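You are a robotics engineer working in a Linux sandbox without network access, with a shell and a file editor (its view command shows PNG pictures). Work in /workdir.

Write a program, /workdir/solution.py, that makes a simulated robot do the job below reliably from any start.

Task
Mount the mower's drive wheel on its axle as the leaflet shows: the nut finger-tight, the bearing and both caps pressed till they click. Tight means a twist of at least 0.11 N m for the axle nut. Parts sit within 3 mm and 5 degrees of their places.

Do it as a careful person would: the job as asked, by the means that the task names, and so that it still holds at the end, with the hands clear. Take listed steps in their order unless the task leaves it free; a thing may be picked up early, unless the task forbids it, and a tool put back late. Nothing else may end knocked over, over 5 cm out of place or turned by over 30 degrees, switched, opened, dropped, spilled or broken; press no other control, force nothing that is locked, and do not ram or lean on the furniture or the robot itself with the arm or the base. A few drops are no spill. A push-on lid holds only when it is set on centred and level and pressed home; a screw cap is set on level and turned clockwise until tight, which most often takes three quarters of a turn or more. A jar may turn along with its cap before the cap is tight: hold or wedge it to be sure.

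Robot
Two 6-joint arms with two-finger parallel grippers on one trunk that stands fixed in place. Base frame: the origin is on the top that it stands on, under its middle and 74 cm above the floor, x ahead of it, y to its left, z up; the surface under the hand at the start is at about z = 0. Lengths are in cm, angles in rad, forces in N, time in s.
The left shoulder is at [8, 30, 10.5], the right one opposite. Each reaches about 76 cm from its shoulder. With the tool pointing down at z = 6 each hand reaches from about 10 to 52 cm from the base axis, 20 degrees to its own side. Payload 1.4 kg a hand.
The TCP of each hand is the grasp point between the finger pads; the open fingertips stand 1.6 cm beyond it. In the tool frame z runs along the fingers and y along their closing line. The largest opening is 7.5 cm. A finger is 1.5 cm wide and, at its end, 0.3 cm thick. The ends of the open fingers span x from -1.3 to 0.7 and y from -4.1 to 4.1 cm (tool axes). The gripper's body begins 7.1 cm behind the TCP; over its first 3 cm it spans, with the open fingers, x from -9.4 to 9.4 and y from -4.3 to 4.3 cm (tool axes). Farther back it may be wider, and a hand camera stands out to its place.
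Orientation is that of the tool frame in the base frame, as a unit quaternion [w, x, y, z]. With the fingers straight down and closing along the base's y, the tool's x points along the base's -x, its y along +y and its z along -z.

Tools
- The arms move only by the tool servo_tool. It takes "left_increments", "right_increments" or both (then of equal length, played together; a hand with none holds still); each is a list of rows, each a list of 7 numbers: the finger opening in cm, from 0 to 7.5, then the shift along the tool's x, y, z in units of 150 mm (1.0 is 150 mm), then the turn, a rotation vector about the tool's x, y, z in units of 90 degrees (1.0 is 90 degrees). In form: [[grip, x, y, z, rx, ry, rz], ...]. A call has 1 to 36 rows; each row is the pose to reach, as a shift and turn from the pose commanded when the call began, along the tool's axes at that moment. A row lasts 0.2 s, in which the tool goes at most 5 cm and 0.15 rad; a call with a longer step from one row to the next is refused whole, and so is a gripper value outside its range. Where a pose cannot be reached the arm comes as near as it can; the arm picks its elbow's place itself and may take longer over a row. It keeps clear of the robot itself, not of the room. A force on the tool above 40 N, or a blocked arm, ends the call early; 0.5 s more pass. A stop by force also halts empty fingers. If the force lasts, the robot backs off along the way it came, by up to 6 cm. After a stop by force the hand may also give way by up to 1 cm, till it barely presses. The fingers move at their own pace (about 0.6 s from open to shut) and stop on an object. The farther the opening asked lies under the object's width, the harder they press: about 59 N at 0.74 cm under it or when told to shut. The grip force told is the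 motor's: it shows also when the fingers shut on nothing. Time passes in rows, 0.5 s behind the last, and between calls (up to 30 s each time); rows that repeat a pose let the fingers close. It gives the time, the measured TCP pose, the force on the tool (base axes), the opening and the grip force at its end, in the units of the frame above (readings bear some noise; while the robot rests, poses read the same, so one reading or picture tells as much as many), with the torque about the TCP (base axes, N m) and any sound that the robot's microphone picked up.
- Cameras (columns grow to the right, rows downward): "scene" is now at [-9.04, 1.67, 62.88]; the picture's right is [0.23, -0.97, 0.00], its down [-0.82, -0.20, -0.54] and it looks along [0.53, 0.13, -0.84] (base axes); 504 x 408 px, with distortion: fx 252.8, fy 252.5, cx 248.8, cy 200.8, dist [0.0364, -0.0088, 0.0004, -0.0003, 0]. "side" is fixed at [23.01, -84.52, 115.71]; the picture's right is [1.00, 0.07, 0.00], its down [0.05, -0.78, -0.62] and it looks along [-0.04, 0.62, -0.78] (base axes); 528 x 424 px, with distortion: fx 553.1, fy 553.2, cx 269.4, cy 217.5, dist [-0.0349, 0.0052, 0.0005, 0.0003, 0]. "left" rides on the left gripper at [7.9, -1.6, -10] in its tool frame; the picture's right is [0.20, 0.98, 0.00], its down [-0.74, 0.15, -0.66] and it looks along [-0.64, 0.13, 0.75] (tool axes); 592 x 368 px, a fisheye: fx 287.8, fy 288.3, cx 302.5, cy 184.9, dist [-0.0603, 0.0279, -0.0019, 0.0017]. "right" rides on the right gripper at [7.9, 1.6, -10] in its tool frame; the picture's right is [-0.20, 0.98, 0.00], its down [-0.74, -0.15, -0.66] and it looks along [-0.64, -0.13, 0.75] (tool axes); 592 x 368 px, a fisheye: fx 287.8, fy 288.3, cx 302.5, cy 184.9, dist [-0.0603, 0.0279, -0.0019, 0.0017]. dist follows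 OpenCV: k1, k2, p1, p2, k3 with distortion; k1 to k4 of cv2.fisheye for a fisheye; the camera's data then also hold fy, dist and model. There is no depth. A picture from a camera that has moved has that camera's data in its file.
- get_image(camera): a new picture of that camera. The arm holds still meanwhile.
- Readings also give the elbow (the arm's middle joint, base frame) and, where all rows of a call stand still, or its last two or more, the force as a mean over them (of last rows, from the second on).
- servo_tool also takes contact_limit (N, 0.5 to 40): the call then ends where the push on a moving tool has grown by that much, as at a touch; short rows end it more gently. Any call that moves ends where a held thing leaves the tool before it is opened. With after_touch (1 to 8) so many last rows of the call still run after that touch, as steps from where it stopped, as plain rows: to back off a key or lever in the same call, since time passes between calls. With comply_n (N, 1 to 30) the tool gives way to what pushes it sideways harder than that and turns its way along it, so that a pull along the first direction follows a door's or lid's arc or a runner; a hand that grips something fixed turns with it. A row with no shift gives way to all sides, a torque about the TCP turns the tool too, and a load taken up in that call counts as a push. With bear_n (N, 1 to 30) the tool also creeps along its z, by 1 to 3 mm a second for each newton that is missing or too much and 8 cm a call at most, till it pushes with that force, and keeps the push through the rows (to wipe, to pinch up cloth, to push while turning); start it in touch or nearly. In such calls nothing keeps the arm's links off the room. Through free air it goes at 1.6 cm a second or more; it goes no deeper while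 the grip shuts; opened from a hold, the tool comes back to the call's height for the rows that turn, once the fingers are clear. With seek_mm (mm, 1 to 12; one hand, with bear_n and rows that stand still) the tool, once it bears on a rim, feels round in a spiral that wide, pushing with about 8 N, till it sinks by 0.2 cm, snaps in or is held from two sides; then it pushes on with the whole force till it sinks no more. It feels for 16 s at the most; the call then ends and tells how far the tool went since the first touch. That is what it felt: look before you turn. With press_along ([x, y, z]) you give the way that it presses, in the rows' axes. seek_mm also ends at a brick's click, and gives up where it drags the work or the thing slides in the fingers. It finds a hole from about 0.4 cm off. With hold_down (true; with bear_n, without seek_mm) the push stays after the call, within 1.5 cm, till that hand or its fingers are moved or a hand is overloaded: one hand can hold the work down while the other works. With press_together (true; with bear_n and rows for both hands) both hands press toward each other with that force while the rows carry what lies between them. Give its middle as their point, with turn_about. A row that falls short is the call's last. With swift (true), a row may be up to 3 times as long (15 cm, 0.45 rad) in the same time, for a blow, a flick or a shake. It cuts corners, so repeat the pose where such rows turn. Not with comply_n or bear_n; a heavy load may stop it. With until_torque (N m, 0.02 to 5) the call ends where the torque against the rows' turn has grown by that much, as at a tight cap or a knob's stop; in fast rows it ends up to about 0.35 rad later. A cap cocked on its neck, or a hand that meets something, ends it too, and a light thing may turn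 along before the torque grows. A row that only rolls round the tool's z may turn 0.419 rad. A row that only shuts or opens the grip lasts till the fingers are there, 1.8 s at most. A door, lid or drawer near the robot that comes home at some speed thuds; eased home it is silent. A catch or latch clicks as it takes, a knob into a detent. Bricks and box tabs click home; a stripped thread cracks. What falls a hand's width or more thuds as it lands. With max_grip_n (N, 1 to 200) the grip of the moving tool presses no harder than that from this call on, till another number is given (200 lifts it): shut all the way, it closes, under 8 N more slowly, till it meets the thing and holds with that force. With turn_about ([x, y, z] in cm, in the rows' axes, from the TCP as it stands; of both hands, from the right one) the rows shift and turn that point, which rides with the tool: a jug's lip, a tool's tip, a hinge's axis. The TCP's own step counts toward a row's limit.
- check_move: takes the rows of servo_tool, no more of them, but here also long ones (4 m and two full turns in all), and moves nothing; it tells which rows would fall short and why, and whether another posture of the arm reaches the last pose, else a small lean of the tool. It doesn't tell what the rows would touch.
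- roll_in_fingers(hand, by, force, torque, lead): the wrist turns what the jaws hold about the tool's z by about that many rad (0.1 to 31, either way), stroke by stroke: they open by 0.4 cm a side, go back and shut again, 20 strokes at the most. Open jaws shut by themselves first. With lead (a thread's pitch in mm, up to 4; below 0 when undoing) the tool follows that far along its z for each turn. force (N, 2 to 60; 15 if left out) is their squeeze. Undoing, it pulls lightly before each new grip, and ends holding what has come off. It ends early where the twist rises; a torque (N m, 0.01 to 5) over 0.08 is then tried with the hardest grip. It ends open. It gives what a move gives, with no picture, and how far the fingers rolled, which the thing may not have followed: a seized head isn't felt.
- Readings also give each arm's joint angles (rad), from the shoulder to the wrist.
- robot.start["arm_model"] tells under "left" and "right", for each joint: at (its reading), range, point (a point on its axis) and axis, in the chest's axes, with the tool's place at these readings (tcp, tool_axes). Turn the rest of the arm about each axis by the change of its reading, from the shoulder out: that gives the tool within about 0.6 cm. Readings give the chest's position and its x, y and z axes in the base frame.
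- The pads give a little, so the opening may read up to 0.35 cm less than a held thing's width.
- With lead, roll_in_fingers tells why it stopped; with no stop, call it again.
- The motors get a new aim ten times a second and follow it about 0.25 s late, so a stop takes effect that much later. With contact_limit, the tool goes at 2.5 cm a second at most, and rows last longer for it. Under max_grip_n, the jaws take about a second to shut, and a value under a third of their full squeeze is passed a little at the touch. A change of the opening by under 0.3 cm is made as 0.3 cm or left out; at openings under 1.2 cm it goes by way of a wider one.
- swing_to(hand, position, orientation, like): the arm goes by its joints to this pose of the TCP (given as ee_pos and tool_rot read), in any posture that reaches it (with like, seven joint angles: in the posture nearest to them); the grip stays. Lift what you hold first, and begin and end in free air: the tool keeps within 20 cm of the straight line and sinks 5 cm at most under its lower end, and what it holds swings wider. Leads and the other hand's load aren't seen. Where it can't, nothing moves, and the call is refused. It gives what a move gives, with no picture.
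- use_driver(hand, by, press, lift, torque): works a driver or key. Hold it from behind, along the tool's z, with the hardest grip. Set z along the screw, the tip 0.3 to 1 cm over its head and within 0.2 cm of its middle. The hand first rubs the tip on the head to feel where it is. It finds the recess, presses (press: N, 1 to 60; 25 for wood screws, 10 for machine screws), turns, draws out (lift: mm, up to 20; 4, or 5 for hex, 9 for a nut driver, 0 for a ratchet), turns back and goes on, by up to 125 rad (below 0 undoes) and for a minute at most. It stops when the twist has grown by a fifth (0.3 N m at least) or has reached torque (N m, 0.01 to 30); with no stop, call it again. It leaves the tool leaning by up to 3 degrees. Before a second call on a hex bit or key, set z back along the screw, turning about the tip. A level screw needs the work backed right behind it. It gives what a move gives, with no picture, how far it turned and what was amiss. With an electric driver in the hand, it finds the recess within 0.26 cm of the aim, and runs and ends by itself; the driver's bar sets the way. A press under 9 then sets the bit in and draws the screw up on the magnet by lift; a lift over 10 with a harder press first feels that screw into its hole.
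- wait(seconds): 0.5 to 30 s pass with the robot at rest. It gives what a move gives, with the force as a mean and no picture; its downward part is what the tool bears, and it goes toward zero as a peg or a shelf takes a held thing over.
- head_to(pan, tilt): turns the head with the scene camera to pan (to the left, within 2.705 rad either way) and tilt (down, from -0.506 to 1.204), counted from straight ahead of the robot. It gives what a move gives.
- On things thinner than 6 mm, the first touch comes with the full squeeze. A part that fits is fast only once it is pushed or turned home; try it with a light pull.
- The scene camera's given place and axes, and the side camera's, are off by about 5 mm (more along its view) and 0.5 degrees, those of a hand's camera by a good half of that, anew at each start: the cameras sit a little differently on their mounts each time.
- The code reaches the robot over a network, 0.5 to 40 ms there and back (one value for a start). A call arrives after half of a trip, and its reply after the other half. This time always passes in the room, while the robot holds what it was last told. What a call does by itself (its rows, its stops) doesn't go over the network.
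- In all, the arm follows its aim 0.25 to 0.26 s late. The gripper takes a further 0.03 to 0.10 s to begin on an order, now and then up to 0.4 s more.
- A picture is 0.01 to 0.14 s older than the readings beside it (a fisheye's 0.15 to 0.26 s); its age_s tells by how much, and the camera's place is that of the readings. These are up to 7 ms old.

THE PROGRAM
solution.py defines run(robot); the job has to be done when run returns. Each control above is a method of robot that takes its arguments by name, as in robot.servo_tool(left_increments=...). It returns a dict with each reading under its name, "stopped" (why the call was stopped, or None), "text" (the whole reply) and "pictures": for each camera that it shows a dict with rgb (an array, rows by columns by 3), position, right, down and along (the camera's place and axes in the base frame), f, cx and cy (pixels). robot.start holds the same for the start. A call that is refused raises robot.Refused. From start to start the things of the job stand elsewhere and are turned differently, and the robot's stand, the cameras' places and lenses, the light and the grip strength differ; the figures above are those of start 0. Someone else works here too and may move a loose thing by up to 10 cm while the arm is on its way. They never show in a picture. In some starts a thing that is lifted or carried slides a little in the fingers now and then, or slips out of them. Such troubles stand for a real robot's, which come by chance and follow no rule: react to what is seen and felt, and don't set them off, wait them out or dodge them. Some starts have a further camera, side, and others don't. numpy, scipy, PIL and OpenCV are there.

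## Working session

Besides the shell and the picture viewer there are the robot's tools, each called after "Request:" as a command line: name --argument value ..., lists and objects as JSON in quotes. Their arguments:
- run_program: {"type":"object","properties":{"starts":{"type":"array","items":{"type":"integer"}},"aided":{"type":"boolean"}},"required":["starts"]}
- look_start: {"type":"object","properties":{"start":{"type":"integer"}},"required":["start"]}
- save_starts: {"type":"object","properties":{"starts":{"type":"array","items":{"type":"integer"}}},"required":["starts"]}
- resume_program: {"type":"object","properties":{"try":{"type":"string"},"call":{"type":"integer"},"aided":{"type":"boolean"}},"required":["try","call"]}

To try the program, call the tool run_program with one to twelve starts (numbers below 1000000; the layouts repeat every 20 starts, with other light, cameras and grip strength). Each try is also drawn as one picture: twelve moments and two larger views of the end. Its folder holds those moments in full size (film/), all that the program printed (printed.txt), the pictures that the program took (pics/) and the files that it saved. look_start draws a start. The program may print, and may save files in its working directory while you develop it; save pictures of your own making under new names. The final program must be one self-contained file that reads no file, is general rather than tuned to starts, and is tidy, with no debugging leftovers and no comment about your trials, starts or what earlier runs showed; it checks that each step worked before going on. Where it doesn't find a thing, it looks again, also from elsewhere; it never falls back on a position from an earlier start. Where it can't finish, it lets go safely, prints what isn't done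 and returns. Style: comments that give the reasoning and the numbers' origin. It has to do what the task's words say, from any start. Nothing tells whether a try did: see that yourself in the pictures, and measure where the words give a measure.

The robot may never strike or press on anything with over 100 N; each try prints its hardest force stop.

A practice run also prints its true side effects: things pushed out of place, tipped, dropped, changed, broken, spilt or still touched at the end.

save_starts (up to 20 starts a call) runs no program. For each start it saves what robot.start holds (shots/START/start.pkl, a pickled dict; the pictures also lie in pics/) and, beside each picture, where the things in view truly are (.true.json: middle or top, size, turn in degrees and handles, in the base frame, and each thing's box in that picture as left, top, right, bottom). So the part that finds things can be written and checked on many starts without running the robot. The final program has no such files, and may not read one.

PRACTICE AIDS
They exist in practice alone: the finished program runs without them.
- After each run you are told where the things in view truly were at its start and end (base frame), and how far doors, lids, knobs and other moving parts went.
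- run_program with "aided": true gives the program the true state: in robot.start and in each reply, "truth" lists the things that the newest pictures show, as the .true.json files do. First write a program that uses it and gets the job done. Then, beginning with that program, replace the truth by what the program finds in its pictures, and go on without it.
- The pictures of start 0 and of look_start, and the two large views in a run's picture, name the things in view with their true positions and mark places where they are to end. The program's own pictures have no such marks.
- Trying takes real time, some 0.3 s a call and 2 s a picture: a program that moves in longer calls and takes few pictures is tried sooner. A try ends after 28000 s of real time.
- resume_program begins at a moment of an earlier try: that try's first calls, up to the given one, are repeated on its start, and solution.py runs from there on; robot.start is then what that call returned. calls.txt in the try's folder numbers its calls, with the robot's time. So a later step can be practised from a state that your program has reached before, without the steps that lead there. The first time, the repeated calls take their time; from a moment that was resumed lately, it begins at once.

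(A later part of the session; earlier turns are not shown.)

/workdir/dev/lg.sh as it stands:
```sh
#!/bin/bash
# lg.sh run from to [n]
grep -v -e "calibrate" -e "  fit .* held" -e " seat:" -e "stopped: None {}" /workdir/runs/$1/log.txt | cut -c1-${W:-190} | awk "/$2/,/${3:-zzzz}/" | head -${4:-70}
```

Request:
run_program --starts '[9,108,10,11,13,14,15,16,17,18,19]' --aided true

```text
start 9: the program ran to its end; ended at 887 s after 466 calls; force stops 0; side effects: none; picture: runs/034_start9/film.png
truly, at the start (base frame, cm): dust shield middle [26.6, -16.3, 0.8], turned -78.0 degrees; pinion gear middle [40.4, 19.8, 0.7], turned 141.0 degrees; drive wheel middle [60.5, 22.1, 2.2], turned 26.0 degrees; pinion cap middle [23.4, 14.4, 0.5], turned -80.0 degrees; wheel bearing middle [11.0, -19.6, 0.6], turned 51.0 degrees; axle nut middle [17.5, -35.0, 0.6], turned -149.0 degrees; hub cap middle [12.3, 16.8, 1.5], turned -40.0 degrees; hank of rope middle [25.5, -50.9, 4.4], turned -129.0 degrees; wheel leaflet middle [62.5, -10.5, 13.3], turned -136.0 degrees; carburetor middle [-6.2, -42.6, 2.6], turned -147.0 degrees
truly, at the end (base frame, cm): dust shield middle [33.6, 10.3, 3.1], turned -135.0 degrees; pinion gear middle [37.1, 6.7, 3.3], turned 63.0 degrees; drive wheel middle [33.6, 10.3, 4.9], turned -8.0 degrees; pinion cap middle [37.1, 6.7, 4.5], turned 174.0 degrees; wheel bearing middle [33.6, 10.3, 6.7], turned -164.0 degrees; hub cap middle [33.6, 10.3, 7.6], turned -75.0 degrees; hank of rope middle [25.5, -50.9, 4.4], turned -129.0 degrees; carburetor middle [-6.2, -42.6, 2.6], turned -147.0 degrees; spacer plate middle [-11.6, -52.0, 1.6], turned -135.0 degrees; insulator block middle [-13.2, -35.4, 0.7], turned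 -127.0 degrees; carburetor gasket middle [-16.2, -47.4, 1.5], turned -135.0 degrees; gasket stand middle [-16.3, -47.4, 0.7], turned -135.0 degrees; port gasket middle [-20.8, -42.8, 1.5], turned -135.0 degrees
The drive wheel is mounted.

start 108: the program ran to its end; ended at 1015 s after 525 calls; force stops 0; side effects: none; picture: runs/034_start108/film.png
truly, at the start (base frame, cm): dust shield middle [33.5, -13.2, 0.8], turned 166.0 degrees; pinion gear middle [54.6, -5.5, 0.7], turned 16.0 degrees; drive wheel middle [34.6, 37.3, 2.2], turned 56.0 degrees; pinion cap middle [25.1, -33.0, 0.5], turned 144.0 degrees; wheel bearing middle [33.7, -1.4, 0.6], turned 179.0 degrees; axle nut middle [45.6, 2.5, 0.6], turned -28.0 degrees; hub cap middle [47.2, -37.8, 1.5], turned -122.0 degrees; carburetor middle [40.7, -49.5, 2.6], turned -102.0 degrees; wheel leaflet middle [63.5, 21.0, 13.3], turned -93.0 degrees; insulator block middle [30.7, -49.3, 0.7], turned -82.0 degrees; hank of rope middle [69.0, -33.0, 4.4], turned -84.0 degrees; carburetor gasket middle [37.0, -60.0, 1.5], turned -90.0 degrees; spacer plate middle [43.5, -60.0, 1.6], turned -90.0 degrees; gasket stand middle [37.0, -60.0, 0.7], turned -90.0 degrees; port gasket middle [30.5, -60.0, 1.5], turned -90.0 degrees; paint can middle [66.0, 64.0, 7.9], turned -70.0 degrees
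truly, at the end (base frame, cm): dust shield middle [31.5, 16.0, 3.1], turned -90.0 degrees; drive wheel middle [31.5, 16.0, 4.9], turned 17.0 degrees; pinion cap middle [36.5, 16.0, 4.5], turned -66.0 degrees; wheel bearing middle [31.5, 16.0, 6.7], turned -131.0 degrees; axle nut middle [31.5, 16.0, 8.0], turned 171.0 degrees; hub cap middle [31.5, 16.0, 7.6], turned -1.0 degrees; insulator block middle [30.7, -49.3, 0.7], turned -82.0 degrees; port gasket middle [30.5, -60.0, 1.5], turned -90.0 degrees; carburetor gasket middle [37.0, -60.0, 1.5], turned -90.0 degrees; gasket stand middle [37.0, -60.0, 0.7], turned -90.0 degrees; carburetor middle [40.7, -49.5, 2.6], turned -102.0 degrees; spacer plate middle [43.5, -60.0, 1.6], turned -90.0 degrees
Trouble: the left arm was stopped: stopped in row 6 (left hand): the held thing left the tool; the commanded pose is now the measured one
The drive wheel is mounted.

start 10: the program ran to its end; ended at 919 s after 472 calls; force stops 0; side effects: none; picture: runs/034_start10/film.png
truly, at the start (base frame, cm): dust shield middle [37.5, -6.7, 0.8], turned 58.0 degrees; pinion gear middle [18.6, -24.1, 0.7], turned 74.0 degrees; drive wheel middle [26.9, 46.3, 2.2], turned -77.0 degrees; pinion cap middle [11.4, 4.5, 0.5], turned 59.0 degrees; wheel bearing middle [18.1, 7.2, 0.6], turned -29.0 degrees; axle nut middle [8.0, -12.7, 0.6], turned -72.0 degrees; hub cap middle [33.3, -21.7, 1.5], turned 78.0 degrees; carburetor middle [35.7, -49.5, 2.6], turned -102.0 degrees; wheel leaflet middle [59.8, 15.5, 13.3], turned -87.0 degrees; hank of rope middle [64.0, -33.0, 4.4], turned -84.0 degrees; insulator block middle [25.7, -49.3, 0.7], turned -82.0 degrees; spacer plate middle [38.5, -60.0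, 1.6], turned -90.0 degrees; carburetor gasket middle [32.0, -60.0, 1.5], turned -90.0 degrees; gasket stand middle [32.0, -60.0, 0.7], turned -90.0 degrees; port gasket middle [25.5, -60.0, 1.5], turned -90.0 degrees; paint can middle [61.0, 64.0, 7.9], turned -70.0 degrees
truly, at the end (base frame, cm): dust shield middle [26.5, 16.0, 3.1], turned -91.0 degrees; pinion gear middle [31.5, 16.0, 3.3], turned 105.0 degrees; drive wheel middle [26.5, 16.0, 4.9], turned -137.0 degrees; pinion cap middle [31.5, 16.0, 4.5], turned 109.0 degrees; wheel bearing middle [26.5, 16.0, 6.7], turned -109.0 degrees; axle nut middle [26.5, 16.0, 8.0], turned -10.0 degrees; hub cap middle [26.5, 16.0, 7.6], turned 148.0 degrees; insulator block middle [25.7, -49.3, 0.7], turned -82.0 degrees; port gasket middle [25.5, -60.0, 1.5], turned -90.0 degrees; carburetor gasket middle [32.0, -60.0, 1.5], turned -90.0 degrees; gasket stand middle [32.0, -60.0, 0.7], turned -90.0 degrees; carburetor middle [35.7, -49.5, 2.6], turned -102.0 degrees; spacer plate middle [38.5, -60.0, 1.6], turned -90.0 degrees
The drive wheel is mounted.

start 11: the program ran to its end; ended at 959 s after 586 calls; force stops 0; side effects: none; picture: runs/034_start11/film.png
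truly, at the start (base frame, cm): dust shield middle [34.7, -5.1, 0.8], turned -37.0 degrees; pinion gear middle [19.3, 7.9, 0.7], turned 12.0 degrees; drive wheel middle [34.6, 46.5, 2.2], turned -20.0 degrees; pinion cap middle [14.1, -14.6, 0.5], turned -89.0 degrees; wheel bearing middle [45.9, 22.1, 0.6], turned 89.0 degrees; axle nut middle [37.4, -31.9, 0.6], turned 123.0 degrees; hub cap middle [23.7, -23.1, 1.5], turned 162.0 degrees; carburetor middle [35.7, -49.5, 2.6], turned -102.0 degrees; wheel leaflet middle [60.9, 14.9, 13.3], turned -91.0 degrees; hank of rope middle [64.0, -33.0, 4.4], turned -84.0 degrees; insulator block middle [25.7, -49.3, 0.7], turned -82.0 degrees; spacer plate middle [38.5, -60.0, 1.6], turned -90.0 degrees; carburetor gasket middle [32.0, -60.0, 1.5], turned -90.0 degrees; gasket stand middle [32.0, -60.0, 0.7], turned -90.0 degrees; port gasket middle [25.5, -60.0, 1.5], turned -90.0 degrees; paint can middle [61.0, 64.0, 7.9], turned -70.0 degrees
truly, at the end (base frame, cm): dust shield middle [26.5, 16.0, 3.1], turned -91.0 degrees; pinion gear middle [31.5, 16.0, 3.3], turned -40.0 degrees; drive wheel middle [26.5, 16.0, 4.9], turned -81.0 degrees; pinion cap middle [31.5, 16.0, 4.5], turned -51.0 degrees; wheel bearing middle [26.5, 16.0, 6.7], turned -112.0 degrees; axle nut middle [18.9, 0.3, 1.0], turned -173.0 degrees; hub cap middle [23.7, -23.1, 1.5], turned 162.0 degrees; insulator block middle [25.7, -49.3, 0.7], turned -82.0 degrees; port gasket middle [25.5, -60.0, 1.5], turned -90.0 degrees; carburetor gasket middle [32.0, -60.0, 1.5], turned -90.0 degrees; gasket stand middle [32.0, -60.0, 0.7], turned -90.0 degrees; carburetor middle [36.2, -49.5, 2.6], turned -109.0 degrees; spacer plate middle [38.5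, -60.0, 1.6], turned -90.0 degrees
Trouble: the pinion gear is not where it was seen
Trouble: the drive wheel is not gripped: the opening is 4.72 cm
Trouble: the left arm was stopped: stopped in row 7 (left hand): the held thing left the tool; the commanded pose is now the measured one
Trouble: the right arm was stopped: stopped in row 22 (right hand): the held thing left the tool; the commanded pose is now the measured one
Trouble: the axle nut is not where it was seen
Trouble: the axle nut is not where it was seen
Trouble: the axle nut is not where it was seen
Trouble: the axle nut is not where it was seen
Trouble: the axle nut is not where it was seen
Trouble: the axle nut is not where it was seen
Stopped: no attempt with the axle nut worked
Not mounted: axle nut, hub cap

start 13: the program ran to its end; ended at 1007 s after 509 calls; force stops 0; side effects: none; picture: runs/034_start13/film.png
truly, at the start (base frame, cm): dust shield middle [43.7, -13.4, 0.8], turned -14.0 degrees; pinion gear middle [18.5, -31.8, 0.7], turned 161.0 degrees; drive wheel middle [38.7, 39.6, 2.2], turned -54.0 degrees; pinion cap middle [29.0, -13.8, 0.5], turned -7.0 degrees; wheel bearing middle [34.4, -28.3, 0.6], turned 41.0 degrees; axle nut middle [26.8, -21.7, 0.6], turned 68.0 degrees; hub cap middle [41.6, -27.7, 1.5], turned 107.0 degrees; carburetor middle [40.7, -49.5, 2.6], turned -102.0 degrees; insulator block middle [30.7, -49.3, 0.7], turned -82.0 degrees; wheel leaflet middle [64.8, 16.5, 13.3], turned -89.0 degrees; hank of rope middle [69.0, -33.0, 4.4], turned -84.0 degrees; carburetor gasket middle [37.0, -60.0, 1.5], turned -90.0 degrees; spacer plate middle [43.5, -60.0, 1.6], turned -90.0 degrees; gasket stand middle [37.0, -60.0, 0.7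], turned -90.0 degrees; port gasket middle [30.5, -60.0, 1.5], turned -90.0 degrees; paint can middle [66.0, 64.0, 7.9], turned -70.0 degrees
truly, at the end (base frame, cm): dust shield middle [31.5, 16.1, 3.1], turned -91.0 degrees; pinion gear middle [36.5, 16.0, 3.3], turned 29.0 degrees; drive wheel middle [31.5, 16.0, 4.9], turned -94.0 degrees; pinion cap middle [36.5, 16.0, 4.5], turned 42.0 degrees; wheel bearing middle [31.5, 16.0, 6.7], turned 159.0 degrees; axle nut middle [31.5, 16.0, 8.0], turned -78.0 degrees; hub cap middle [31.5, 16.0, 7.6], turned -174.0 degrees; insulator block middle [30.7, -49.3, 0.7], turned -82.0 degrees; port gasket middle [30.5, -60.0, 1.5], turned -90.0 degrees; carburetor gasket middle [37.0, -60.0, 1.5], turned -90.0 degrees; gasket stand middle [37.0, -60.0, 0.7], turned -90.0 degrees; carburetor middle [40.7, -49.5, 2.6], turned -102.0 degrees; spacer plate middle [43.5, -60.0, 1.6], turned -90.0 degrees
The drive wheel is mounted.

start 14: the program ran to its end; ended at 1074 s after 568 calls; force stops 0; side effects: none; picture: runs/034_start14/film.png
truly, at the start (base frame, cm): dust shield middle [53.5, -22.0, 0.8], turned -170.0 degrees; pinion gear middle [58.8, -1.7, 0.7], turned 79.0 degrees; drive wheel middle [38.7, 54.1, 2.2], turned -130.0 degrees; pinion cap middle [27.1, -0.3, 0.5], turned -2.0 degrees; wheel bearing middle [49.7, 4.7, 0.6], turned -133.0 degrees; axle nut middle [42.1, -7.7, 0.6], turned -148.0 degrees; hub cap middle [37.7, -29.5, 1.5], turned -163.0 degrees; carburetor middle [40.7, -49.5, 2.6], turned -102.0 degrees; wheel leaflet middle [64.2, 24.0, 13.3], turned -90.0 degrees; insulator block middle [30.7, -49.3, 0.7], turned -82.0 degrees; hank of rope middle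 [69.0, -33.0, 4.4], turned -84.0 degrees; carburetor gasket middle [37.0, -60.0, 1.5], turned -90.0 degrees; spacer plate middle [43.5, -60.0, 1.6], turned -90.0 degrees; gasket stand middle [37.0, -60.0, 0.7], turned -90.0 degrees; port gasket middle [30.5, -60.0, 1.5], turned -90.0 degrees; paint can middle [66.0, 64.0, 7.9], turned -70.0 degrees
truly, at the end (base frame, cm): dust shield middle [31.5, 16.1, 3.1], turned -90.0 degrees; pinion gear middle [36.5, 16.0, 3.3], turned 125.0 degrees; drive wheel middle [31.5, 16.0, 4.9], turned 170.0 degrees; pinion cap middle [36.5, 16.0, 4.5], turned 59.0 degrees; wheel bearing middle [31.5, 16.0, 6.7], turned -45.0 degrees; axle nut middle [31.5, 16.0, 8.0], turned -11.0 degrees; hub cap middle [31.5, 16.0, 7.6], turned -3.0 degrees; insulator block middle [30.7, -49.3, 0.7], turned -82.0 degrees; port gasket middle [30.5, -60.0, 1.5], turned -90.0 degrees; carburetor gasket middle [37.0, -60.0, 1.5], turned -90.0 degrees; gasket stand middle [37.0, -60.0, 0.7], turned -90.0 degrees; carburetor middle [40.7, -49.5, 2.6], turned -102.0 degrees; spacer plate middle [43.5, -60.0, 1.6], turned -90.0 degrees
Trouble: something keeps the right hand from [59.4 -1.9  3.6]
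Trouble: the drive wheel is not gripped: the opening is 4.77 cm
The drive wheel is mounted.

start 15: the program ran to its end; ended at 901 s after 480 calls; force stops 0; side effects: none; picture: runs/034_start15/film.png
truly, at the start (base frame, cm): dust shield middle [42.4, -3.5, 0.8], turned -8.0 degrees; pinion gear middle [35.4, 9.0, 0.7], turned 148.0 degrees; drive wheel middle [24.6, 52.2, 2.2], turned -22.0 degrees; pinion cap middle [26.1, 21.0, 0.5], turned 63.0 degrees; wheel bearing middle [47.9, -21.3, 0.6], turned -58.0 degrees; axle nut middle [22.5, -9.4, 0.6], turned -39.0 degrees; hub cap middle [26.0, 7.6, 1.5], turned 155.0 degrees; carburetor middle [40.7, -39.5, 2.6], turned -102.0 degrees; insulator block middle [30.7, -39.3, 0.7], turned -82.0 degrees; carburetor gasket middle [37.0, -50.0, 1.5], turned -90.0 degrees; spacer plate middle [43.5, -50.0, 1.6], turned -90.0 degrees; gasket stand middle [37.0, -50.0, 0.7], turned -90.0 degrees; port gasket middle [30.5, -50.0, 1.5], turned -90.0 degrees; wheel leaflet middle [65.9, 25.0, 13.3], turned -90.0 degrees; hank of rope middle [69.0, -23.0, 4.4], turned -84.0 degrees
truly, at the end (base frame, cm): dust shield middle [31.5, 26.0, 3.1], turned -91.0 degrees; pinion gear middle [36.5, 26.0, 3.3], turned -134.0 degrees; drive wheel middle [31.5, 26.0, 4.9], turned -71.0 degrees; pinion cap middle [36.5, 26.0, 4.5], turned 99.0 degrees; wheel bearing middle [31.5, 26.0, 6.7], turned 57.0 degrees; axle nut middle [31.5, 26.0, 8.0], turned 9.0 degrees; hub cap middle [31.5, 26.0, 7.6], turned -158.0 degrees; port gasket middle [30.5, -50.0, 1.5], turned -90.0 degrees; insulator block middle [30.7, -39.3, 0.7], turned -82.0 degrees; carburetor gasket middle [37.0, -50.0, 1.5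], turned -90.0 degrees; gasket stand middle [37.0, -50.0, 0.7], turned -90.0 degrees; carburetor middle [40.7, -39.5, 2.6], turned -102.0 degrees; spacer plate middle [43.5, -50.0, 1.6], turned -90.0 degrees
Trouble: the right arm was stopped: stopped in row 6 (right hand): the held thing left the tool; the commanded pose is now the measured one
Trouble: the axle nut is not gripped: the opening is 1.91 cm
The drive wheel is mounted.

start 16: the program ran to its end; ended at 947 s after 492 calls; force stops 0; side effects: none; picture: runs/034_start16/film.png
truly, at the start (base frame, cm): dust shield middle [39.1, -5.2, 0.8], turned -120.0 degrees; pinion gear middle [35.7, -21.8, 0.7], turned -75.0 degrees; drive wheel middle [30.9, 46.9, 2.2], turned 114.0 degrees; pinion cap middle [21.3, -19.3, 0.5], turned -153.0 degrees; wheel bearing middle [15.4, -19.1, 0.6], turned 173.0 degrees; axle nut middle [48.3, 20.0, 0.6], turned 135.0 degrees; hub cap middle [11.9, 2.6, 1.5], turned -56.0 degrees; carburetor middle [40.7, -39.5, 2.6], turned -102.0 degrees; insulator block middle [30.7, -39.3, 0.7], turned -82.0 degrees; wheel leaflet middle [62.7, 35.4, 13.3], turned -90.0 degrees; carburetor gasket middle [37.0, -50.0, 1.5], turned -90.0 degrees; spacer plate middle [43.5, -50.0, 1.6], turned -90.0 degrees; gasket stand middle [37.0, -50.0, 0.7], turned -90.0 degrees; port gasket middle [30.5, -50.0, 1.5], turned -90.0 degrees; hank of rope middle [69.0, -23.0, 4.4], turned -84.0 degrees
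truly, at the end (base frame, cm): dust shield middle [31.5, 26.0, 3.1], turned -90.0 degrees; pinion gear middle [36.5, 26.0, 3.3], turned 77.0 degrees; drive wheel middle [31.5, 26.0, 4.9], turned 78.0 degrees; pinion cap middle [36.5, 26.0, 4.5], turned -73.0 degrees; wheel bearing middle [31.5, 26.0, 6.7], turned -161.0 degrees; axle nut middle [31.5, 26.0, 8.0], turned 130.0 degrees; hub cap middle [31.5, 26.0, 7.6], turned 15.0 degrees; port gasket middle [30.5, -50.0, 1.5], turned -90.0 degrees; insulator block middle [30.7, -39.3, 0.7], turned -82.0 degrees; carburetor gasket middle [37.0, -50.0, 1.5], turned -90.0 degrees; gasket stand middle [37.0, -50.0, 0.7], turned -90.0 degrees; carburetor middle [40.7, -39.5, 2.6], turned -102.0 degrees; spacer plate middle [43.5, -50.0, 1.6], turned -90.0 degrees
Trouble: the axle nut is not gripped: the opening is 1.92 cm
The drive wheel is mounted.

start 17: the program ran to its end; ended at 535 s after 337 calls; force stops 0; side effects: none; picture: runs/034_start17/film.png
truly, at the start (base frame, cm): dust shield middle [29.4, -4.9, 0.8], turned 79.0 degrees; pinion gear middle [19.9, -19.2, 0.7], turned 142.0 degrees; drive wheel middle [29.1, 49.4, 2.2], turned -80.0 degrees; pinion cap middle [40.4, -18.1, 0.5], turned 10.0 degrees; wheel bearing middle [41.9, 12.5, 0.6], turned -81.0 degrees; axle nut middle [13.9, -19.4, 0.6], turned -114.0 degrees; hub cap middle [6.5, 8.4, 1.5], turned -158.0 degrees; hank of rope middle [59.0, -33.0, 4.4], turned -84.0 degrees; wheel leaflet middle [55.9, 15.0, 13.3], turned -90.0 degrees; carburetor middle [30.7, -49.5, 2.6], turned -102.0 degrees; insulator block middle [20.7, -49.3, 0.7], turned -82.0 degrees; spacer plate middle [33.5, -60.0, 1.6], turned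 -90.0 degrees; carburetor gasket middle [27.0, -60.0, 1.5], turned -90.0 degrees; gasket stand middle [27.0, -60.0, 0.7], turned -90.0 degrees; paint can middle [56.0, 64.0, 7.9], turned -70.0 degrees
truly, at the end (base frame, cm): dust shield middle [21.5, 16.1, 3.1], turned -92.0 degrees; pinion gear middle [26.5, 16.0, 3.3], turned -163.0 degrees; drive wheel middle [21.5, 16.1, 4.9], turned -169.0 degrees; pinion cap middle [26.5, 16.0, 4.5], turned 110.0 degrees; wheel bearing middle [41.9, 12.5, 0.6], turned -81.0 degrees; axle nut middle [13.9, -19.4, 0.6], turned -114.0 degrees; hub cap middle [0.9, 14.6, 1.5], turned -160.0 degrees; insulator block middle [20.7, -49.3, 0.7], turned -82.0 degrees; port gasket middle [20.5, -60.0, 1.5], turned -90.0 degrees; carburetor gasket middle [27.0, -60.0, 1.5], turned -90.0 degrees; gasket stand middle [27.0, -60.0, 0.7], turned -90.0 degrees; carburetor middle [30.7, -49.5, 2.6], turned -102.0 degrees; spacer plate middle [33.5, -60.0, 1.6], turned -90.0 degrees
Trouble: the hub cap is not where it was seen
Trouble: something keeps the left hand from [41.2 13.5  2.2]
Trouble: something keeps the left hand from [41.2 13.3  2.3]
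Trouble: something keeps the left hand from [41.1 13.3  2.3]
Trouble: something keeps the left hand from [41.1 13.3  2.3]
Trouble: something keeps the left hand from [41.1 13.3  2.3]
Trouble: something keeps the left hand from [41.1 13.3  2.2]
Trouble: something keeps the left hand from [41.3 13.6  2.3]
Stopped: no attempt with the wheel bearing worked
Not mounted: wheel bearing, axle nut, hub cap

start 18: the program ran to its end; ended at 1040 s after 528 calls; force stops 0; side effects: none; picture: runs/034_start18/film.png
truly, at the start (base frame, cm): dust shield middle [45.5, -13.4, 0.8], turned -61.0 degrees; pinion gear middle [16.9, -28.4, 0.7], turned -61.0 degrees; drive wheel middle [28.0, 39.9, 2.2], turned -106.0 degrees; pinion cap middle [22.4, 4.9, 0.5], turned -146.0 degrees; wheel bearing middle [27.9, -11.8, 0.6], turned -86.0 degrees; axle nut middle [28.6, 1.3, 0.6], turned 90.0 degrees; hub cap middle [50.5, -34.0, 1.5], turned -178.0 degrees; wheel leaflet middle [57.7, 25.8, 13.3], turned -106.0 degrees; carburetor middle [40.7, -49.5, 2.6], turned -102.0 degrees; insulator block middle [30.7, -49.3, 0.7], turned -82.0 degrees; hank of rope middle [69.0, -33.0, 4.4], turned -84.0 degrees; carburetor gasket middle [37.0, -60.0, 1.5], turned -90.0 degrees; spacer plate middle [43.5, -60.0, 1.6], turned -90.0 degrees; gasket stand middle [37.0, -60.0, 0.7], turned -90.0 degrees; port gasket middle [30.5, -60.0, 1.5], turned -90.0 degrees; paint can middle [66.0, 64.0, 7.9], turned -70.0 degrees
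truly, at the end (base frame, cm): dust shield middle [31.5, 16.0, 3.1], turned -91.0 degrees; pinion gear middle [36.5, 16.0, 3.3], turned -93.0 degrees; drive wheel middle [31.5, 16.0, 4.9], turned -156.0 degrees; pinion cap middle [36.5, 16.0, 4.5], turned -26.0 degrees; wheel bearing middle [31.5, 16.0, 6.7], turned -59.0 degrees; hub cap middle [31.5, 16.0, 7.6], turned -107.0 degrees; insulator block middle [30.7, -49.3, 0.7], turned -82.0 degrees; port gasket middle [30.5, -60.0, 1.5], turned -90.0 degrees; carburetor gasket middle [37.0, -60.0, 1.5], turned -90.0 degrees; gasket stand middle [37.0, -60.0, 0.7], turned -90.0 degrees; carburetor middle [40.7, -49.5, 2.6], turned -102.0 degrees; spacer plate middle [43.5, -60.0, 1.6], turned -90.0 degrees
Trouble: the drive wheel is not where it was seen
The drive wheel is mounted.

start 19: the program ran to its end; ended at 869 s after 449 calls; force stops 1, the hardest at 44 N; side effects: none; picture: runs/034_start19/film.png
truly, at the start (base frame, cm): dust shield middle [31.2, -10.9, 0.8], turned -60.0 degrees; pinion gear middle [17.4, 0.5, 0.7], turned 73.0 degrees; drive wheel middle [26.4, 45.4, 2.2], turned 130.0 degrees; pinion cap middle [32.9, 4.7, 0.5], turned 175.0 degrees; wheel bearing middle [0.9, -9.8, 0.6], turned 141.0 degrees; axle nut middle [8.9, -5.5, 0.6], turned -29.0 degrees; hub cap middle [34.2, -29.0, 1.5], turned -150.0 degrees; wheel leaflet middle [54.7, 15.3, 13.3], turned -92.0 degrees; hank of rope middle [59.0, -33.0, 4.4], turned -84.0 degrees; carburetor middle [30.7, -49.5, 2.6], turned -102.0 degrees; insulator block middle [20.7, -49.3, 0.7], turned -82.0 degrees; spacer plate middle [33.5, -60.0, 1.6], turned -90.0 degrees; carburetor gasket middle [27.0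, -60.0, 1.5], turned -90.0 degrees; gasket stand middle [27.0, -60.0, 0.7], turned -90.0 degrees; paint can middle [56.0, 64.0, 7.9], turned -70.0 degrees
truly, at the end (base frame, cm): dust shield middle [21.5, 16.1, 3.1], turned -92.0 degrees; pinion gear middle [26.5, 16.0, 3.3], turned 166.0 degrees; drive wheel middle [21.5, 16.0, 4.9], turned 60.0 degrees; pinion cap middle [26.5, 16.0, 4.5], turned 147.0 degrees; wheel bearing middle [21.5, 16.0, 6.7], turned -130.0 degrees; axle nut middle [21.5, 16.0, 8.0], turned 22.0 degrees; hub cap middle [21.5, 16.0, 7.6], turned -40.0 degrees; insulator block middle [20.7, -49.3, 0.7], turned -82.0 degrees; port gasket middle [20.5, -60.0, 1.5], turned -90.0 degrees; carburetor gasket middle [27.0, -60.0, 1.5], turned -90.0 degrees; carburetor middle [30.7, -49.5, 2.6], turned -102.0 degrees; gasket stand middle [27.0, -60.0, 0.7], turned -90.0 degrees; spacer plate middle [33.5, -60.0, 1.6], turned -90.0 degrees
Trouble: the left arm was stopped: stopped in row 4 (left hand): the force on the tool passed its limit at 44 N (the readings are from after the stop); the commanded pose is now the measured one
The drive wheel is mounted.
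```

```bash
cd /workdir; echo == 19; grep -B8 -A6 "passed its limit" runs/034_start19/log.txt | grep -v calib | cut -c1-200 | head -24; echo == 17; dev/lg.sh 034_start17 "saved before_wheel_b" zzz 32; echo == 14; grep -B9 -A9 "something keeps" runs/034_start14/log.txt | cut -c1-220
```

```text
== 19
[80 151s]   fit 33 pic 31 seat: share 1.00 seen 0.02 [21.86 16.24  0.01  0.   -0.    0.09]
[81 152s]   lower 6.84 at [-0.02 -0.04  6.85  0.04 -0.05  0.15] F [0.4, -1.5, 0.7]
[82 153s]   lower 6.59 at [ 0.02 -0.    6.64  0.05 -0.04  0.24] F [0.1, -2.3, 1.4]
[83 154s]   lower 6.14 at [-0.03  0.05  6.1   0.07  0.11  0.22] F [0.8, -2.8, 0.7]
[84 156s]   lower 5.14 at [ 0.12  0.01  5.23 -0.13 -0.19  0.18] F [0.1, -1.1, -0.1]
[85 158s]   lower 3.61 at [ 0.08 -0.01  4.89 -0.51 -0.65  0.08] F [1.1, -0.1, 11.1]
[86 160s]   lower 2.61 at [ 0.03 -0.06  4.68 -1.34 -1.27  0.16] F [-2.1, 3.3, 24.5]
[87 162s]   lower 2.31 at [-0.03  0.04  4.46 -1.32 -1.22  0.57] F [-4.4, 4.0, 34.9]
[88 163s]    call servo_tool {} stopped: stopped in row 4 (left hand): the force on the tool passed its limit at 44 N (the readings are from after the stop); the commanded pose is now the measured one
[88 163s] TROUBLE dust shield the left arm was stopped: stopped in row 4 (left hand): the force on the tool passed its limit at 44 N (the readings are from after the stop); the commanded pose is now t
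[89 164s]    call servo_tool {} stopped: None {'stops so far': '1, the hardest at 44 N'}
[90 165s]    call servo_tool {} stopped: None {'stops so far': '1, the hardest at 44 N'}
[90 165s]   travel left 4 [[21.7, 16.5, 12.0], [21.9, 16.4, 13.0], [21.9, 16.4, 13.0]]
[91 167s]    call servo_tool {} stopped: None {'stops so far': '1, the hardest at 44 N'}
[92 167s]   load moved [-0.02  0.01  0.07 -0.19  0.61 -1.41] opening 2.45
[92 167s]   fit 34 pic 32 held dust shield: share 0.74 seen 0.83 [21.96 16.24 10.33 -0.1   0.83 -1.24]
== 17
[216 370s] == saved before_wheel_bearing at call 216 real 675
[217 370s] choose wheel bearing 532 left False lean 32
[217 370s]   travel left 209 [[21.6, 16.6, 13.5], [36.6, 15.2, 12.0], [41.6, 12.8, 5.9]]
[219 376s]   fit 72 pic 60 wheel bearing: share 0.95 seen 1.00 [42.1  13.55 -0.02  0.19 -0.17 -0.  ]
[220 376s] choose wheel bearing 533 left False lean 32
[220 376s]   travel left 263 [[41.3, 13.5, 4.5]]
[223 382s]   settled 1 [ 0.05  0.03  0.09 -0.25  0.11  0.18] lag [-1.   7.9  3.7 -5.  -2.5 -4.1]
[224 382s]   fit 73 pic 61 wheel bearing: share 0.90 seen 1.00 [42.07 13.52 -0.04  0.29 -0.26 -0.24]
[230 388s]   settled 4 [ 0.18  0.54  0.57 -1.85 -0.28  0.2 ] lag [  3.1  90.1  67.7 -92.1 110.3 -12.2]
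[230 388s] TROUBLE wheel bearing something keeps the left hand from [41.2 13.5  2.2]
[234 393s] choose wheel bearing 534 left False lean 32
[234 393s]   travel left 118 [[41.2, 13.5, 5.8]]
[236 397s]   fit 74 pic 62 wheel bearing: share 0.92 seen 1.00 [42.02 13.34  0.01  0.27 -0.21 -0.55]
[237 397s] choose wheel bearing 492 left False lean 32
[237 397s]   travel left 208 [[41.2, 13.3, 4.6]]
[240 403s]   settled 1 [ 0.11  0.01  0.04 -0.2   0.13  0.07] lag [ 2.4  8.   6.2 -8.7  3.2  0.4]
[241 403s]   fit 75 pic 63 wheel bearing: share 0.88 seen 1.00 [42.   13.32 -0.04  0.23 -0.31 -0.69]
[247 409s]   settled 4 [ 0.17  0.41  0.48 -1.42 -0.15  0.27] lag [ 11.2  93.5  69.1 -77.5  97.9  -1.2]
[247 409s] TROUBLE wheel bearing something keeps the left hand from [41.2 13.3  2.3]
[251 415s] choose wheel bearing 494 left False lean 32
[251 415s]   travel left 112 [[41.2, 13.3, 5.9]]
[253 418s]   fit 76 pic 64 wheel bearing: share 0.94 seen 1.00 [41.99 13.32  0.01  0.26 -0.15 -1.31]
[254 418s] choose wheel bearing 492 left False lean 32
[254 418s]   travel left 211 [[41.1, 13.3, 4.6]]
[257 424s]   settled 1 [ 0.11  0.01  0.06 -0.17  0.18  0.39] lag [  2.8   6.1   8.  -10.    2.5  -2.1]
[258 424s]   fit 77 pic 65 wheel bearing: share 0.90 seen 1.00 [41.95 13.32 -0.03  0.36 -0.29 -1.91]
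[264 431s]   settled 4 [ 0.15  0.38  0.45 -1.27 -0.3   0.12] lag [ 10.1  98.5  64.8 -81.1  91.7  -5.4]
[264 431s] TROUBLE wheel bearing something keeps the left hand from [41.1 13.3  2.3]
[268 436s] choose wheel bearing 494 left False lean 32
[268 436s]   travel left 99 [[41.1, 13.3, 5.9]]
[270 440s]   fit 78 pic 66 wheel bearing: share 0.92 seen 1.00 [41.99 13.31  0.05  0.27 -0.21 -2.21]
[271 440s] choose wheel bearing 488 left False lean 32
== 14
[117 232s] == saved before_pinion_gear at call 117 real 505
[118 232s] choose pinion gear 106 right False lean 48
[118 232s]   travel left 54 [[32.4, 16.4, 13.5], [11.2, 49.3, 15.0], [11.2, 49.3, 15.0]]
[119 239s]   travel right 107 [[11.2, -49.3, 15.0], [43.4, -10.9, 12.0], [60.0, -2.5, 5.9]]
[122 247s]   fit 41 pic 39 pinion gear: share 0.91 seen 1.00 [59.67 -0.97 -0.13 -0.02  0.27 24.18]
[122 247s] calibrate right [0.6 1.4 1.2 4.4 0.5 2.8 0.7 1.9 0.3 2.3 3.  0.7] dq [ 0.65  0.09  0.39 -0.89  1.99 -1.94  0.39  0.78] foot [ 0.83  0.71 -0.07] [ 0.05 -0.58] mount [0.04 0.09 0.37] last [59.717 -0.951  0.421 -
[123 247s] choose pinion gear 42 right False lean 40
[123 247s]   travel right 31 [[59.4, -1.9, 4.6]]
[127 254s]   settled 1 [-0.56 -0.2  -0.65  0.6  -0.4  -0.24] lag [  4.6  -6.5  23.5 -16.9   1.7  -3.1]
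[127 254s] TROUBLE pinion gear something keeps the right hand from [59.4 -1.9  3.6]
[131 259s] choose pinion gear 42 right False lean 40
[131 259s]   travel right 10 [[59.4, -1.9, 5.9]]
[133 263s]   fit 42 pic 40 pinion gear: share 0.91 seen 1.00 [59.69 -1.21 -0.1  -0.06  0.   24.02]
[133 263s] calibrate right [1.4 1.2 4.4 0.5 2.8 0.7 1.9 0.3 2.3 3.1 0.6 0.3] dq [ 0.65  0.07  0.42 -0.89  1.97 -1.94  0.38  0.77] foot [ 0.84  0.72 -0.07] [ 0.05 -0.59] mount [0.04 0.09 0.37] last [59.692 -1.217  0.419 -
[134 263s] choose pinion gear 38 right False lean 40
[134 263s]   travel right 14 [[59.3, -2.1, 4.6]]
[137 269s]   settled 1 [-0.06 -0.07 -0.16  0.23 -0.21 -0.23] lag [ -1.8 -17.2  11.9  -9.4  -0.5  -1.5]
[138 269s]   fit 43 pic 41 pinion gear: share 0.90 seen 1.00 [60.05 -0.84 -0.09 -0.14 -0.07 23.91]
[138 269s] calibrate right [1.2 4.3 0.5 3.4 0.6 1.8 0.3 2.5 3.1 0.6 2.2 3.3] dq [ 0.61 -0.17  1.1  -1.35  1.97 -1.96  0.45  0.77] foot [0.85 0.78 0.06] [ 0.08 -0.61] mount [0.04 0.09 0.37] last [59.824 -1.119  0.418 -0.0
```

```bash
cd /workdir; for s in 15 16; do echo == $s; grep -B12 "nut is not gripped" runs/034_start$s/log.txt | grep -v calib| cut -c1-200; done; echo == 11; grep -e TROUBLE -e believe -e choose -e "travel" runs/034_start11/log.txt | cut -c1-170 | awk 'NR>36' | head -100
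```

```text
== 15
[295 457s]   press 16 [31.45 26.04  8.87  0.28  3.12 -0.01] F [0.3, 0.0, 16.2] [-0.09, 0.09, 0.03] clicks 1
[297 462s] == saved before_axle_nut at call 297 real 832
[298 462s] choose axle nut 7 left True lean 0
[298 462s]   travel left 52 [[31.4, 26.1, 15.5], [22.2, -9.1, 5.8], [22.2, -9.1, 5.8]]
[300 466s]   fit 90 pic 77 axle nut: share 1.00 seen 1.00 [22.48 -9.2  -0.1   0.11 -0.22 21.02]
[301 466s] choose axle nut 7 left True lean 0
[301 466s]   travel left 6 [[22.5, -9.2, 4.4]]
[304 472s]   settled 1 [ 0.03  0.01  0.29 -0.35  0.08 -0.1 ] lag [ 3.3  8.3  6.2 -4.9  3.2 -3.4]
[305 472s]   fit 91 pic 78 axle nut: share 0.98 seen 1.00 [22.5  -9.23 -0.03 -0.1  -0.3  20.72]
[307 475s]   settled 1 [-0.06 -0.01 -0.09 -0.01  0.05 -0.13] lag [ 1.1 15.5  3.6 -3.3  2.6 -2.1]
[309 476s] TROUBLE axle nut the axle nut is not gripped: the opening is 1.91 cm
== 16
[287 478s] == saved before_axle_nut at call 287 real 816
[288 478s] choose axle nut 114 left True lean 0
[288 478s]   travel left 213 [[33.3, 27.3, 15.5], [46.9, 20.5, 8.0], [50.3, 19.7, 5.8]]
[290 483s]   fit 77 pic 76 axle nut: share 0.92 seen 1.00 [50.16 21.3  -0.19 -0.19 -0.12 16.37]
[291 483s]    check left hand would fall short: row 6, 7 (row 6: joint 6 at its end (1 is at the shoulder); short by 1.0 cm and 2.025 rad; another posture of the arm reac
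[291 483s] choose axle nut 121 left True lean 0
[291 483s]   travel left 447 [[46.9, 20.5, 8.0], [32.5, 24.8, 19.0], [50.2, 21.3, 4.3]]
[295 496s]   settled 1 [ 0.06 -0.04  0.06 -0.24 -0.1  -0.07] lag [ 0.9  6.5  3.4 -1.8 -1.3  0.6]
[296 496s]   fit 78 pic 77 axle nut: share 0.88 seen 1.00 [49.98 21.19  0.08  0.12 -0.1  14.9 ]
[301 501s]   settled 4 [-0.    0.05 -0.09  0.24 -0.04 -0.01] lag [ 1.9 -0.2  2.7 -6.8 -2.2  0.8]
[303 503s] TROUBLE axle nut the axle nut is not gripped: the opening is 1.92 cm
== 11
[61 142s] choose pinion gear 23 right False lean 0
[61 142s]   travel right 38 [[18.8, 15.4, 6.1], [17.8, 10.3, 8.0], [19.3, 15.4, 4.6]]
[74 160s]   travel right 29 [[17.8, 10.3, 8.0], [15.0, 3.0, 4.4], [15.0, 3.0, 4.4]]
[82 174s] choose dust shield 10 left True lean 8
[82 174s]   travel right 81 [[13.1, -3.9, 8.0], [11.2, -49.3, 15.0], [11.2, -49.3, 15.0]]
[84 182s]   travel left 85 [[11.2, 49.3, 15.0], [27.9, 4.0, 12.0], [34.9, -4.3, 6.2]]
[88 191s] choose dust shield 8 left True lean 8
[88 191s]   travel left 8 [[34.4, -4.5, 4.8]]
[101 207s]   travel left 46 [[34.6, -4.5, 8.0], [26.1, 16.5, 12.8], [26.1, 16.5, 12.8]]
[118 233s]   travel left 10 [[26.3, 16.5, 12.0], [26.1, 16.4, 13.5], [26.1, 16.4, 13.5]]
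[121 237s] choose pinion gear 4 left True lean 0
[121 237s]   travel left 27 [[26.1, 16.4, 13.5], [14.5, 4.4, 12.0], [14.9, 3.1, 6.0]]
[124 240s] choose pinion gear 4 left True lean 0
[124 240s]   travel left 2 [[14.9, 3.0, 4.6]]
[133 250s]   travel left 45 [[14.8, 3.0, 4.8], [31.2, 16.4, 15.5], [31.2, 16.4, 8.5]]
[146 270s]   travel left 8 [[31.3, 16.5, 12.0], [26.1, 16.4, 13.5], [26.1, 16.4, 13.5]]
[149 272s] choose pinion cap 7 left True lean 8
[149 272s]   travel left 42 [[26.1, 16.4, 13.5], [13.8, -14.3, 5.6], [13.8, -14.3, 5.6]]
[152 277s] choose pinion cap 6 left True lean 8
[152 277s]   travel left 7 [[13.8, -14.1, 4.2]]
[165 291s]   travel left 51 [[13.3, -11.4, 8.0], [31.0, 16.4, 8.4], [31.0, 16.4, 8.4]]
[182 315s]   travel left 8 [[31.1, 16.5, 12.0], [26.1, 16.4, 13.5], [26.1, 16.4, 13.5]]
[185 318s] choose drive wheel 6 left True lean 8
[185 318s]   travel left 39 [[26.1, 16.4, 13.5], [33.5, 46.7, 9.0], [33.5, 46.7, 9.0]]
[188 322s] choose drive wheel 6 left True lean 8
[188 322s]   travel left 2 [[34.0, 47.0, 7.7]]
[200 336s] TROUBLE drive wheel the drive wheel is not gripped: the opening is 4.72 cm
[204 339s] choose drive wheel 6 left True lean 8
[204 339s]   travel left 47 [[34.0, 47.0, 9.0]]
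[207 341s] choose drive wheel 6 left True lean 8
[207 341s]   travel left 2 [[34.0, 46.9, 7.7]]
[216 353s] TROUBLE drive wheel the left arm was stopped: stopped in row 7 (left hand): the held thing left the tool; the commanded pose is now the measured one
[220 356s]   travel left 29 [[33.9, 46.9, 8.0], [11.2, 49.3, 15.0], [11.2, 49.3, 15.0]]
[227 366s]   travel left 6 [[16.0, 47.3, 16.0]]
[229 369s] believe drive wheel [32.8 45.6] 0.78
[230 369s] choose drive wheel 6 left True lean 8
[230 369s]   travel left 21 [[16.0, 47.3, 16.0], [32.6, 45.5, 9.0], [32.6, 45.5, 9.0]]
[233 373s] choose drive wheel 6 left True lean 8
[233 373s]   travel left 3 [[33.5, 46.6, 7.7]]
[242 384s]   travel left 49 [[29.1, 43.9, 12.0], [23.3, 18.2, 19.0], [25.8, 16.5, 14.8]]
[255 404s]   travel left 4 [[26.0, 16.5, 12.0], [26.1, 16.4, 13.5], [26.1, 16.4, 13.5]]
[258 406s] choose wheel bearing 64 left False lean 48
[258 406s]   travel left 120 [[26.1, 16.4, 15.5], [39.5, 24.4, 12.0], [44.6, 23.6, 5.7]]
[261 413s] choose wheel bearing 129 left False lean 24
[261 413s]   travel left 320 [[39.5, 24.4, 12.0], [39.3, 23.0, 12.0], [45.5, 21.7, 4.6]]
[273 429s]   travel left 631 [[39.3, 23.3, 8.0], [26.8, 32.9, 12.0], [32.7, 33.8, 4.9]]
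[282 448s] choose wheel bearing 5 left True lean 0
[282 448s]   travel left 13 [[32.7, 33.8, 8.0], [33.1, 33.1, 5.8], [33.1, 33.1, 5.8]]
[285 453s] choose wheel bearing 5 left True lean 0
[285 453s]   travel left 2 [[33.1, 33.0, 4.3]]
[294 463s]   travel left 34 [[32.8, 33.0, 12.0], [25.9, 16.5, 15.5], [25.9, 16.5, 13.0]]
[307 481s]   travel left 4 [[26.1, 16.4, 12.0], [26.1, 16.4, 13.5], [26.1, 16.4, 13.5]]
[309 483s]   travel left 3 [[26.2, 16.4, 11.8]]
[322 502s] choose axle nut 13 right False lean 0
[322 502s]   travel left 54 [[11.2, 49.3, 15.0]]
[323 508s]   travel right 43 [[11.2, -49.3, 15.0], [33.0, -31.0, 8.0], [36.9, -31.2, 5.8]]
[326 512s] choose axle nut 13 right False lean 0
[326 512s]   travel right 3 [[37.6, -31.0, 4.5]]
[342 527s]   travel right 58 [[37.6, -31.0, 5.0], [12.0, 2.9, 8.0], [12.0, 2.9, 4.4]]
[343 533s] TROUBLE axle nut the right arm was stopped: stopped in row 22 (right hand): the held thing left the tool; the commanded pose is now the measured one
[347 537s] believe axle nut [19.   0.7] 0.96
[348 537s] choose axle nut 7 left True lean 0
[348 537s]   travel right 77 [[15.0, -4.5, 8.1], [11.2, -49.3, 15.0], [11.2, -49.3, 15.0]]
[350 546s]   travel left 77 [[11.2, 49.3, 15.0], [14.5, 10.8, 15.5], [19.0, 0.7, 5.8]]
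[353 556s] TROUBLE axle nut the axle nut is not where it was seen
[357 560s]   travel left 77 [[17.1, 5.4, 12.0], [11.2, 49.3, 15.0], [11.2, 49.3, 15.0]]
[365 575s]   travel left 6 [[16.0, 47.3, 16.0]]
[367 578s]   travel left 13 [[23.3, 40.0, 16.0]]
[369 581s]   travel left 12 [[26.0, 30.0, 16.0]]
[371 584s]   travel left 15 [[26.0, 30.0, 16.0], [22.4, 18.5, 16.0], [22.4, 18.5, 16.0]]
[373 587s]   travel left 15 [[22.4, 18.5, 16.0], [12.8, 11.2, 16.0], [12.8, 11.2, 16.0]]
[375 590s]   travel left 59 [[12.8, 11.2, 16.0], [11.2, 49.3, 15.0], [11.2, 49.3, 15.0]]
[377 598s]   travel right 6 [[16.0, -47.3, 16.0]]
[379 600s]   travel right 12 [[23.3, -40.0, 16.0]]
[381 603s]   travel right 12 [[26.0, -30.0, 16.0]]
[383 606s]   travel right 15 [[22.4, -18.5, 16.0]]
[385 610s]   travel right 15 [[12.8, -11.2, 16.0]]
[387 613s]   travel right 59 [[12.8, -11.2, 16.0], [11.2, -49.3, 15.0], [11.2, -49.3, 15.0]]
[395 626s] believe axle nut [18.2  0.5] 0.5
[396 626s] choose axle nut 7 left True lean 0
[396 626s]   travel left 77 [[11.2, 49.3, 15.0], [14.0, 10.6, 12.0], [18.2, 0.5, 5.8]]
[399 636s] TROUBLE axle nut the axle nut is not where it was seen
[403 640s]   travel left 77 [[16.4, 5.1, 12.0], [11.2, 49.3, 15.0], [11.2, 49.3, 15.0]]
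[411 655s]   travel left 6 [[16.0, 47.3, 16.0]]
[413 658s]   travel left 13 [[23.3, 40.0, 16.0]]
[415 661s]   travel left 12 [[26.0, 30.0, 16.0]]
[417 664s]   travel left 15 [[26.0, 30.0, 16.0], [22.4, 18.5, 16.0], [22.4, 18.5, 16.0]]
[419 667s]   travel left 15 [[22.4, 18.5, 16.0], [12.8, 11.2, 16.0], [12.8, 11.2, 16.0]]
[421 671s]   travel left 59 [[12.8, 11.2, 16.0], [11.2, 49.3, 15.0], [11.2, 49.3, 15.0]]
[423 678s]   travel right 6 [[16.0, -47.3, 16.0]]
[425 680s]   travel right 12 [[23.3, -40.0, 16.0]]
[427 683s]   travel right 12 [[26.0, -30.0, 16.0]]
[429 686s]   travel right 15 [[22.4, -18.5, 16.0]]
[431 690s]   travel right 15 [[12.8, -11.2, 16.0]]
[433 693s]   travel right 59 [[12.8, -11.2, 16.0], [11.2, -49.3, 15.0], [11.2, -49.3, 15.0]]
[441 706s] believe axle nut [13.8 15.1] 0.37
[442 706s] choose axle nut 61 left False lean 12
[442 706s]   travel left 166 [[11.2, 49.3, 15.0], [13.6, 14.9, 12.0], [13.6, 14.9, 5.9]]
[445 717s] TROUBLE axle nut the axle nut is not where it was seen
[449 720s]   travel left 166 [[13.6, 15.4, 12.0], [11.2, 49.3, 15.0], [11.2, 49.3, 15.0]]
```

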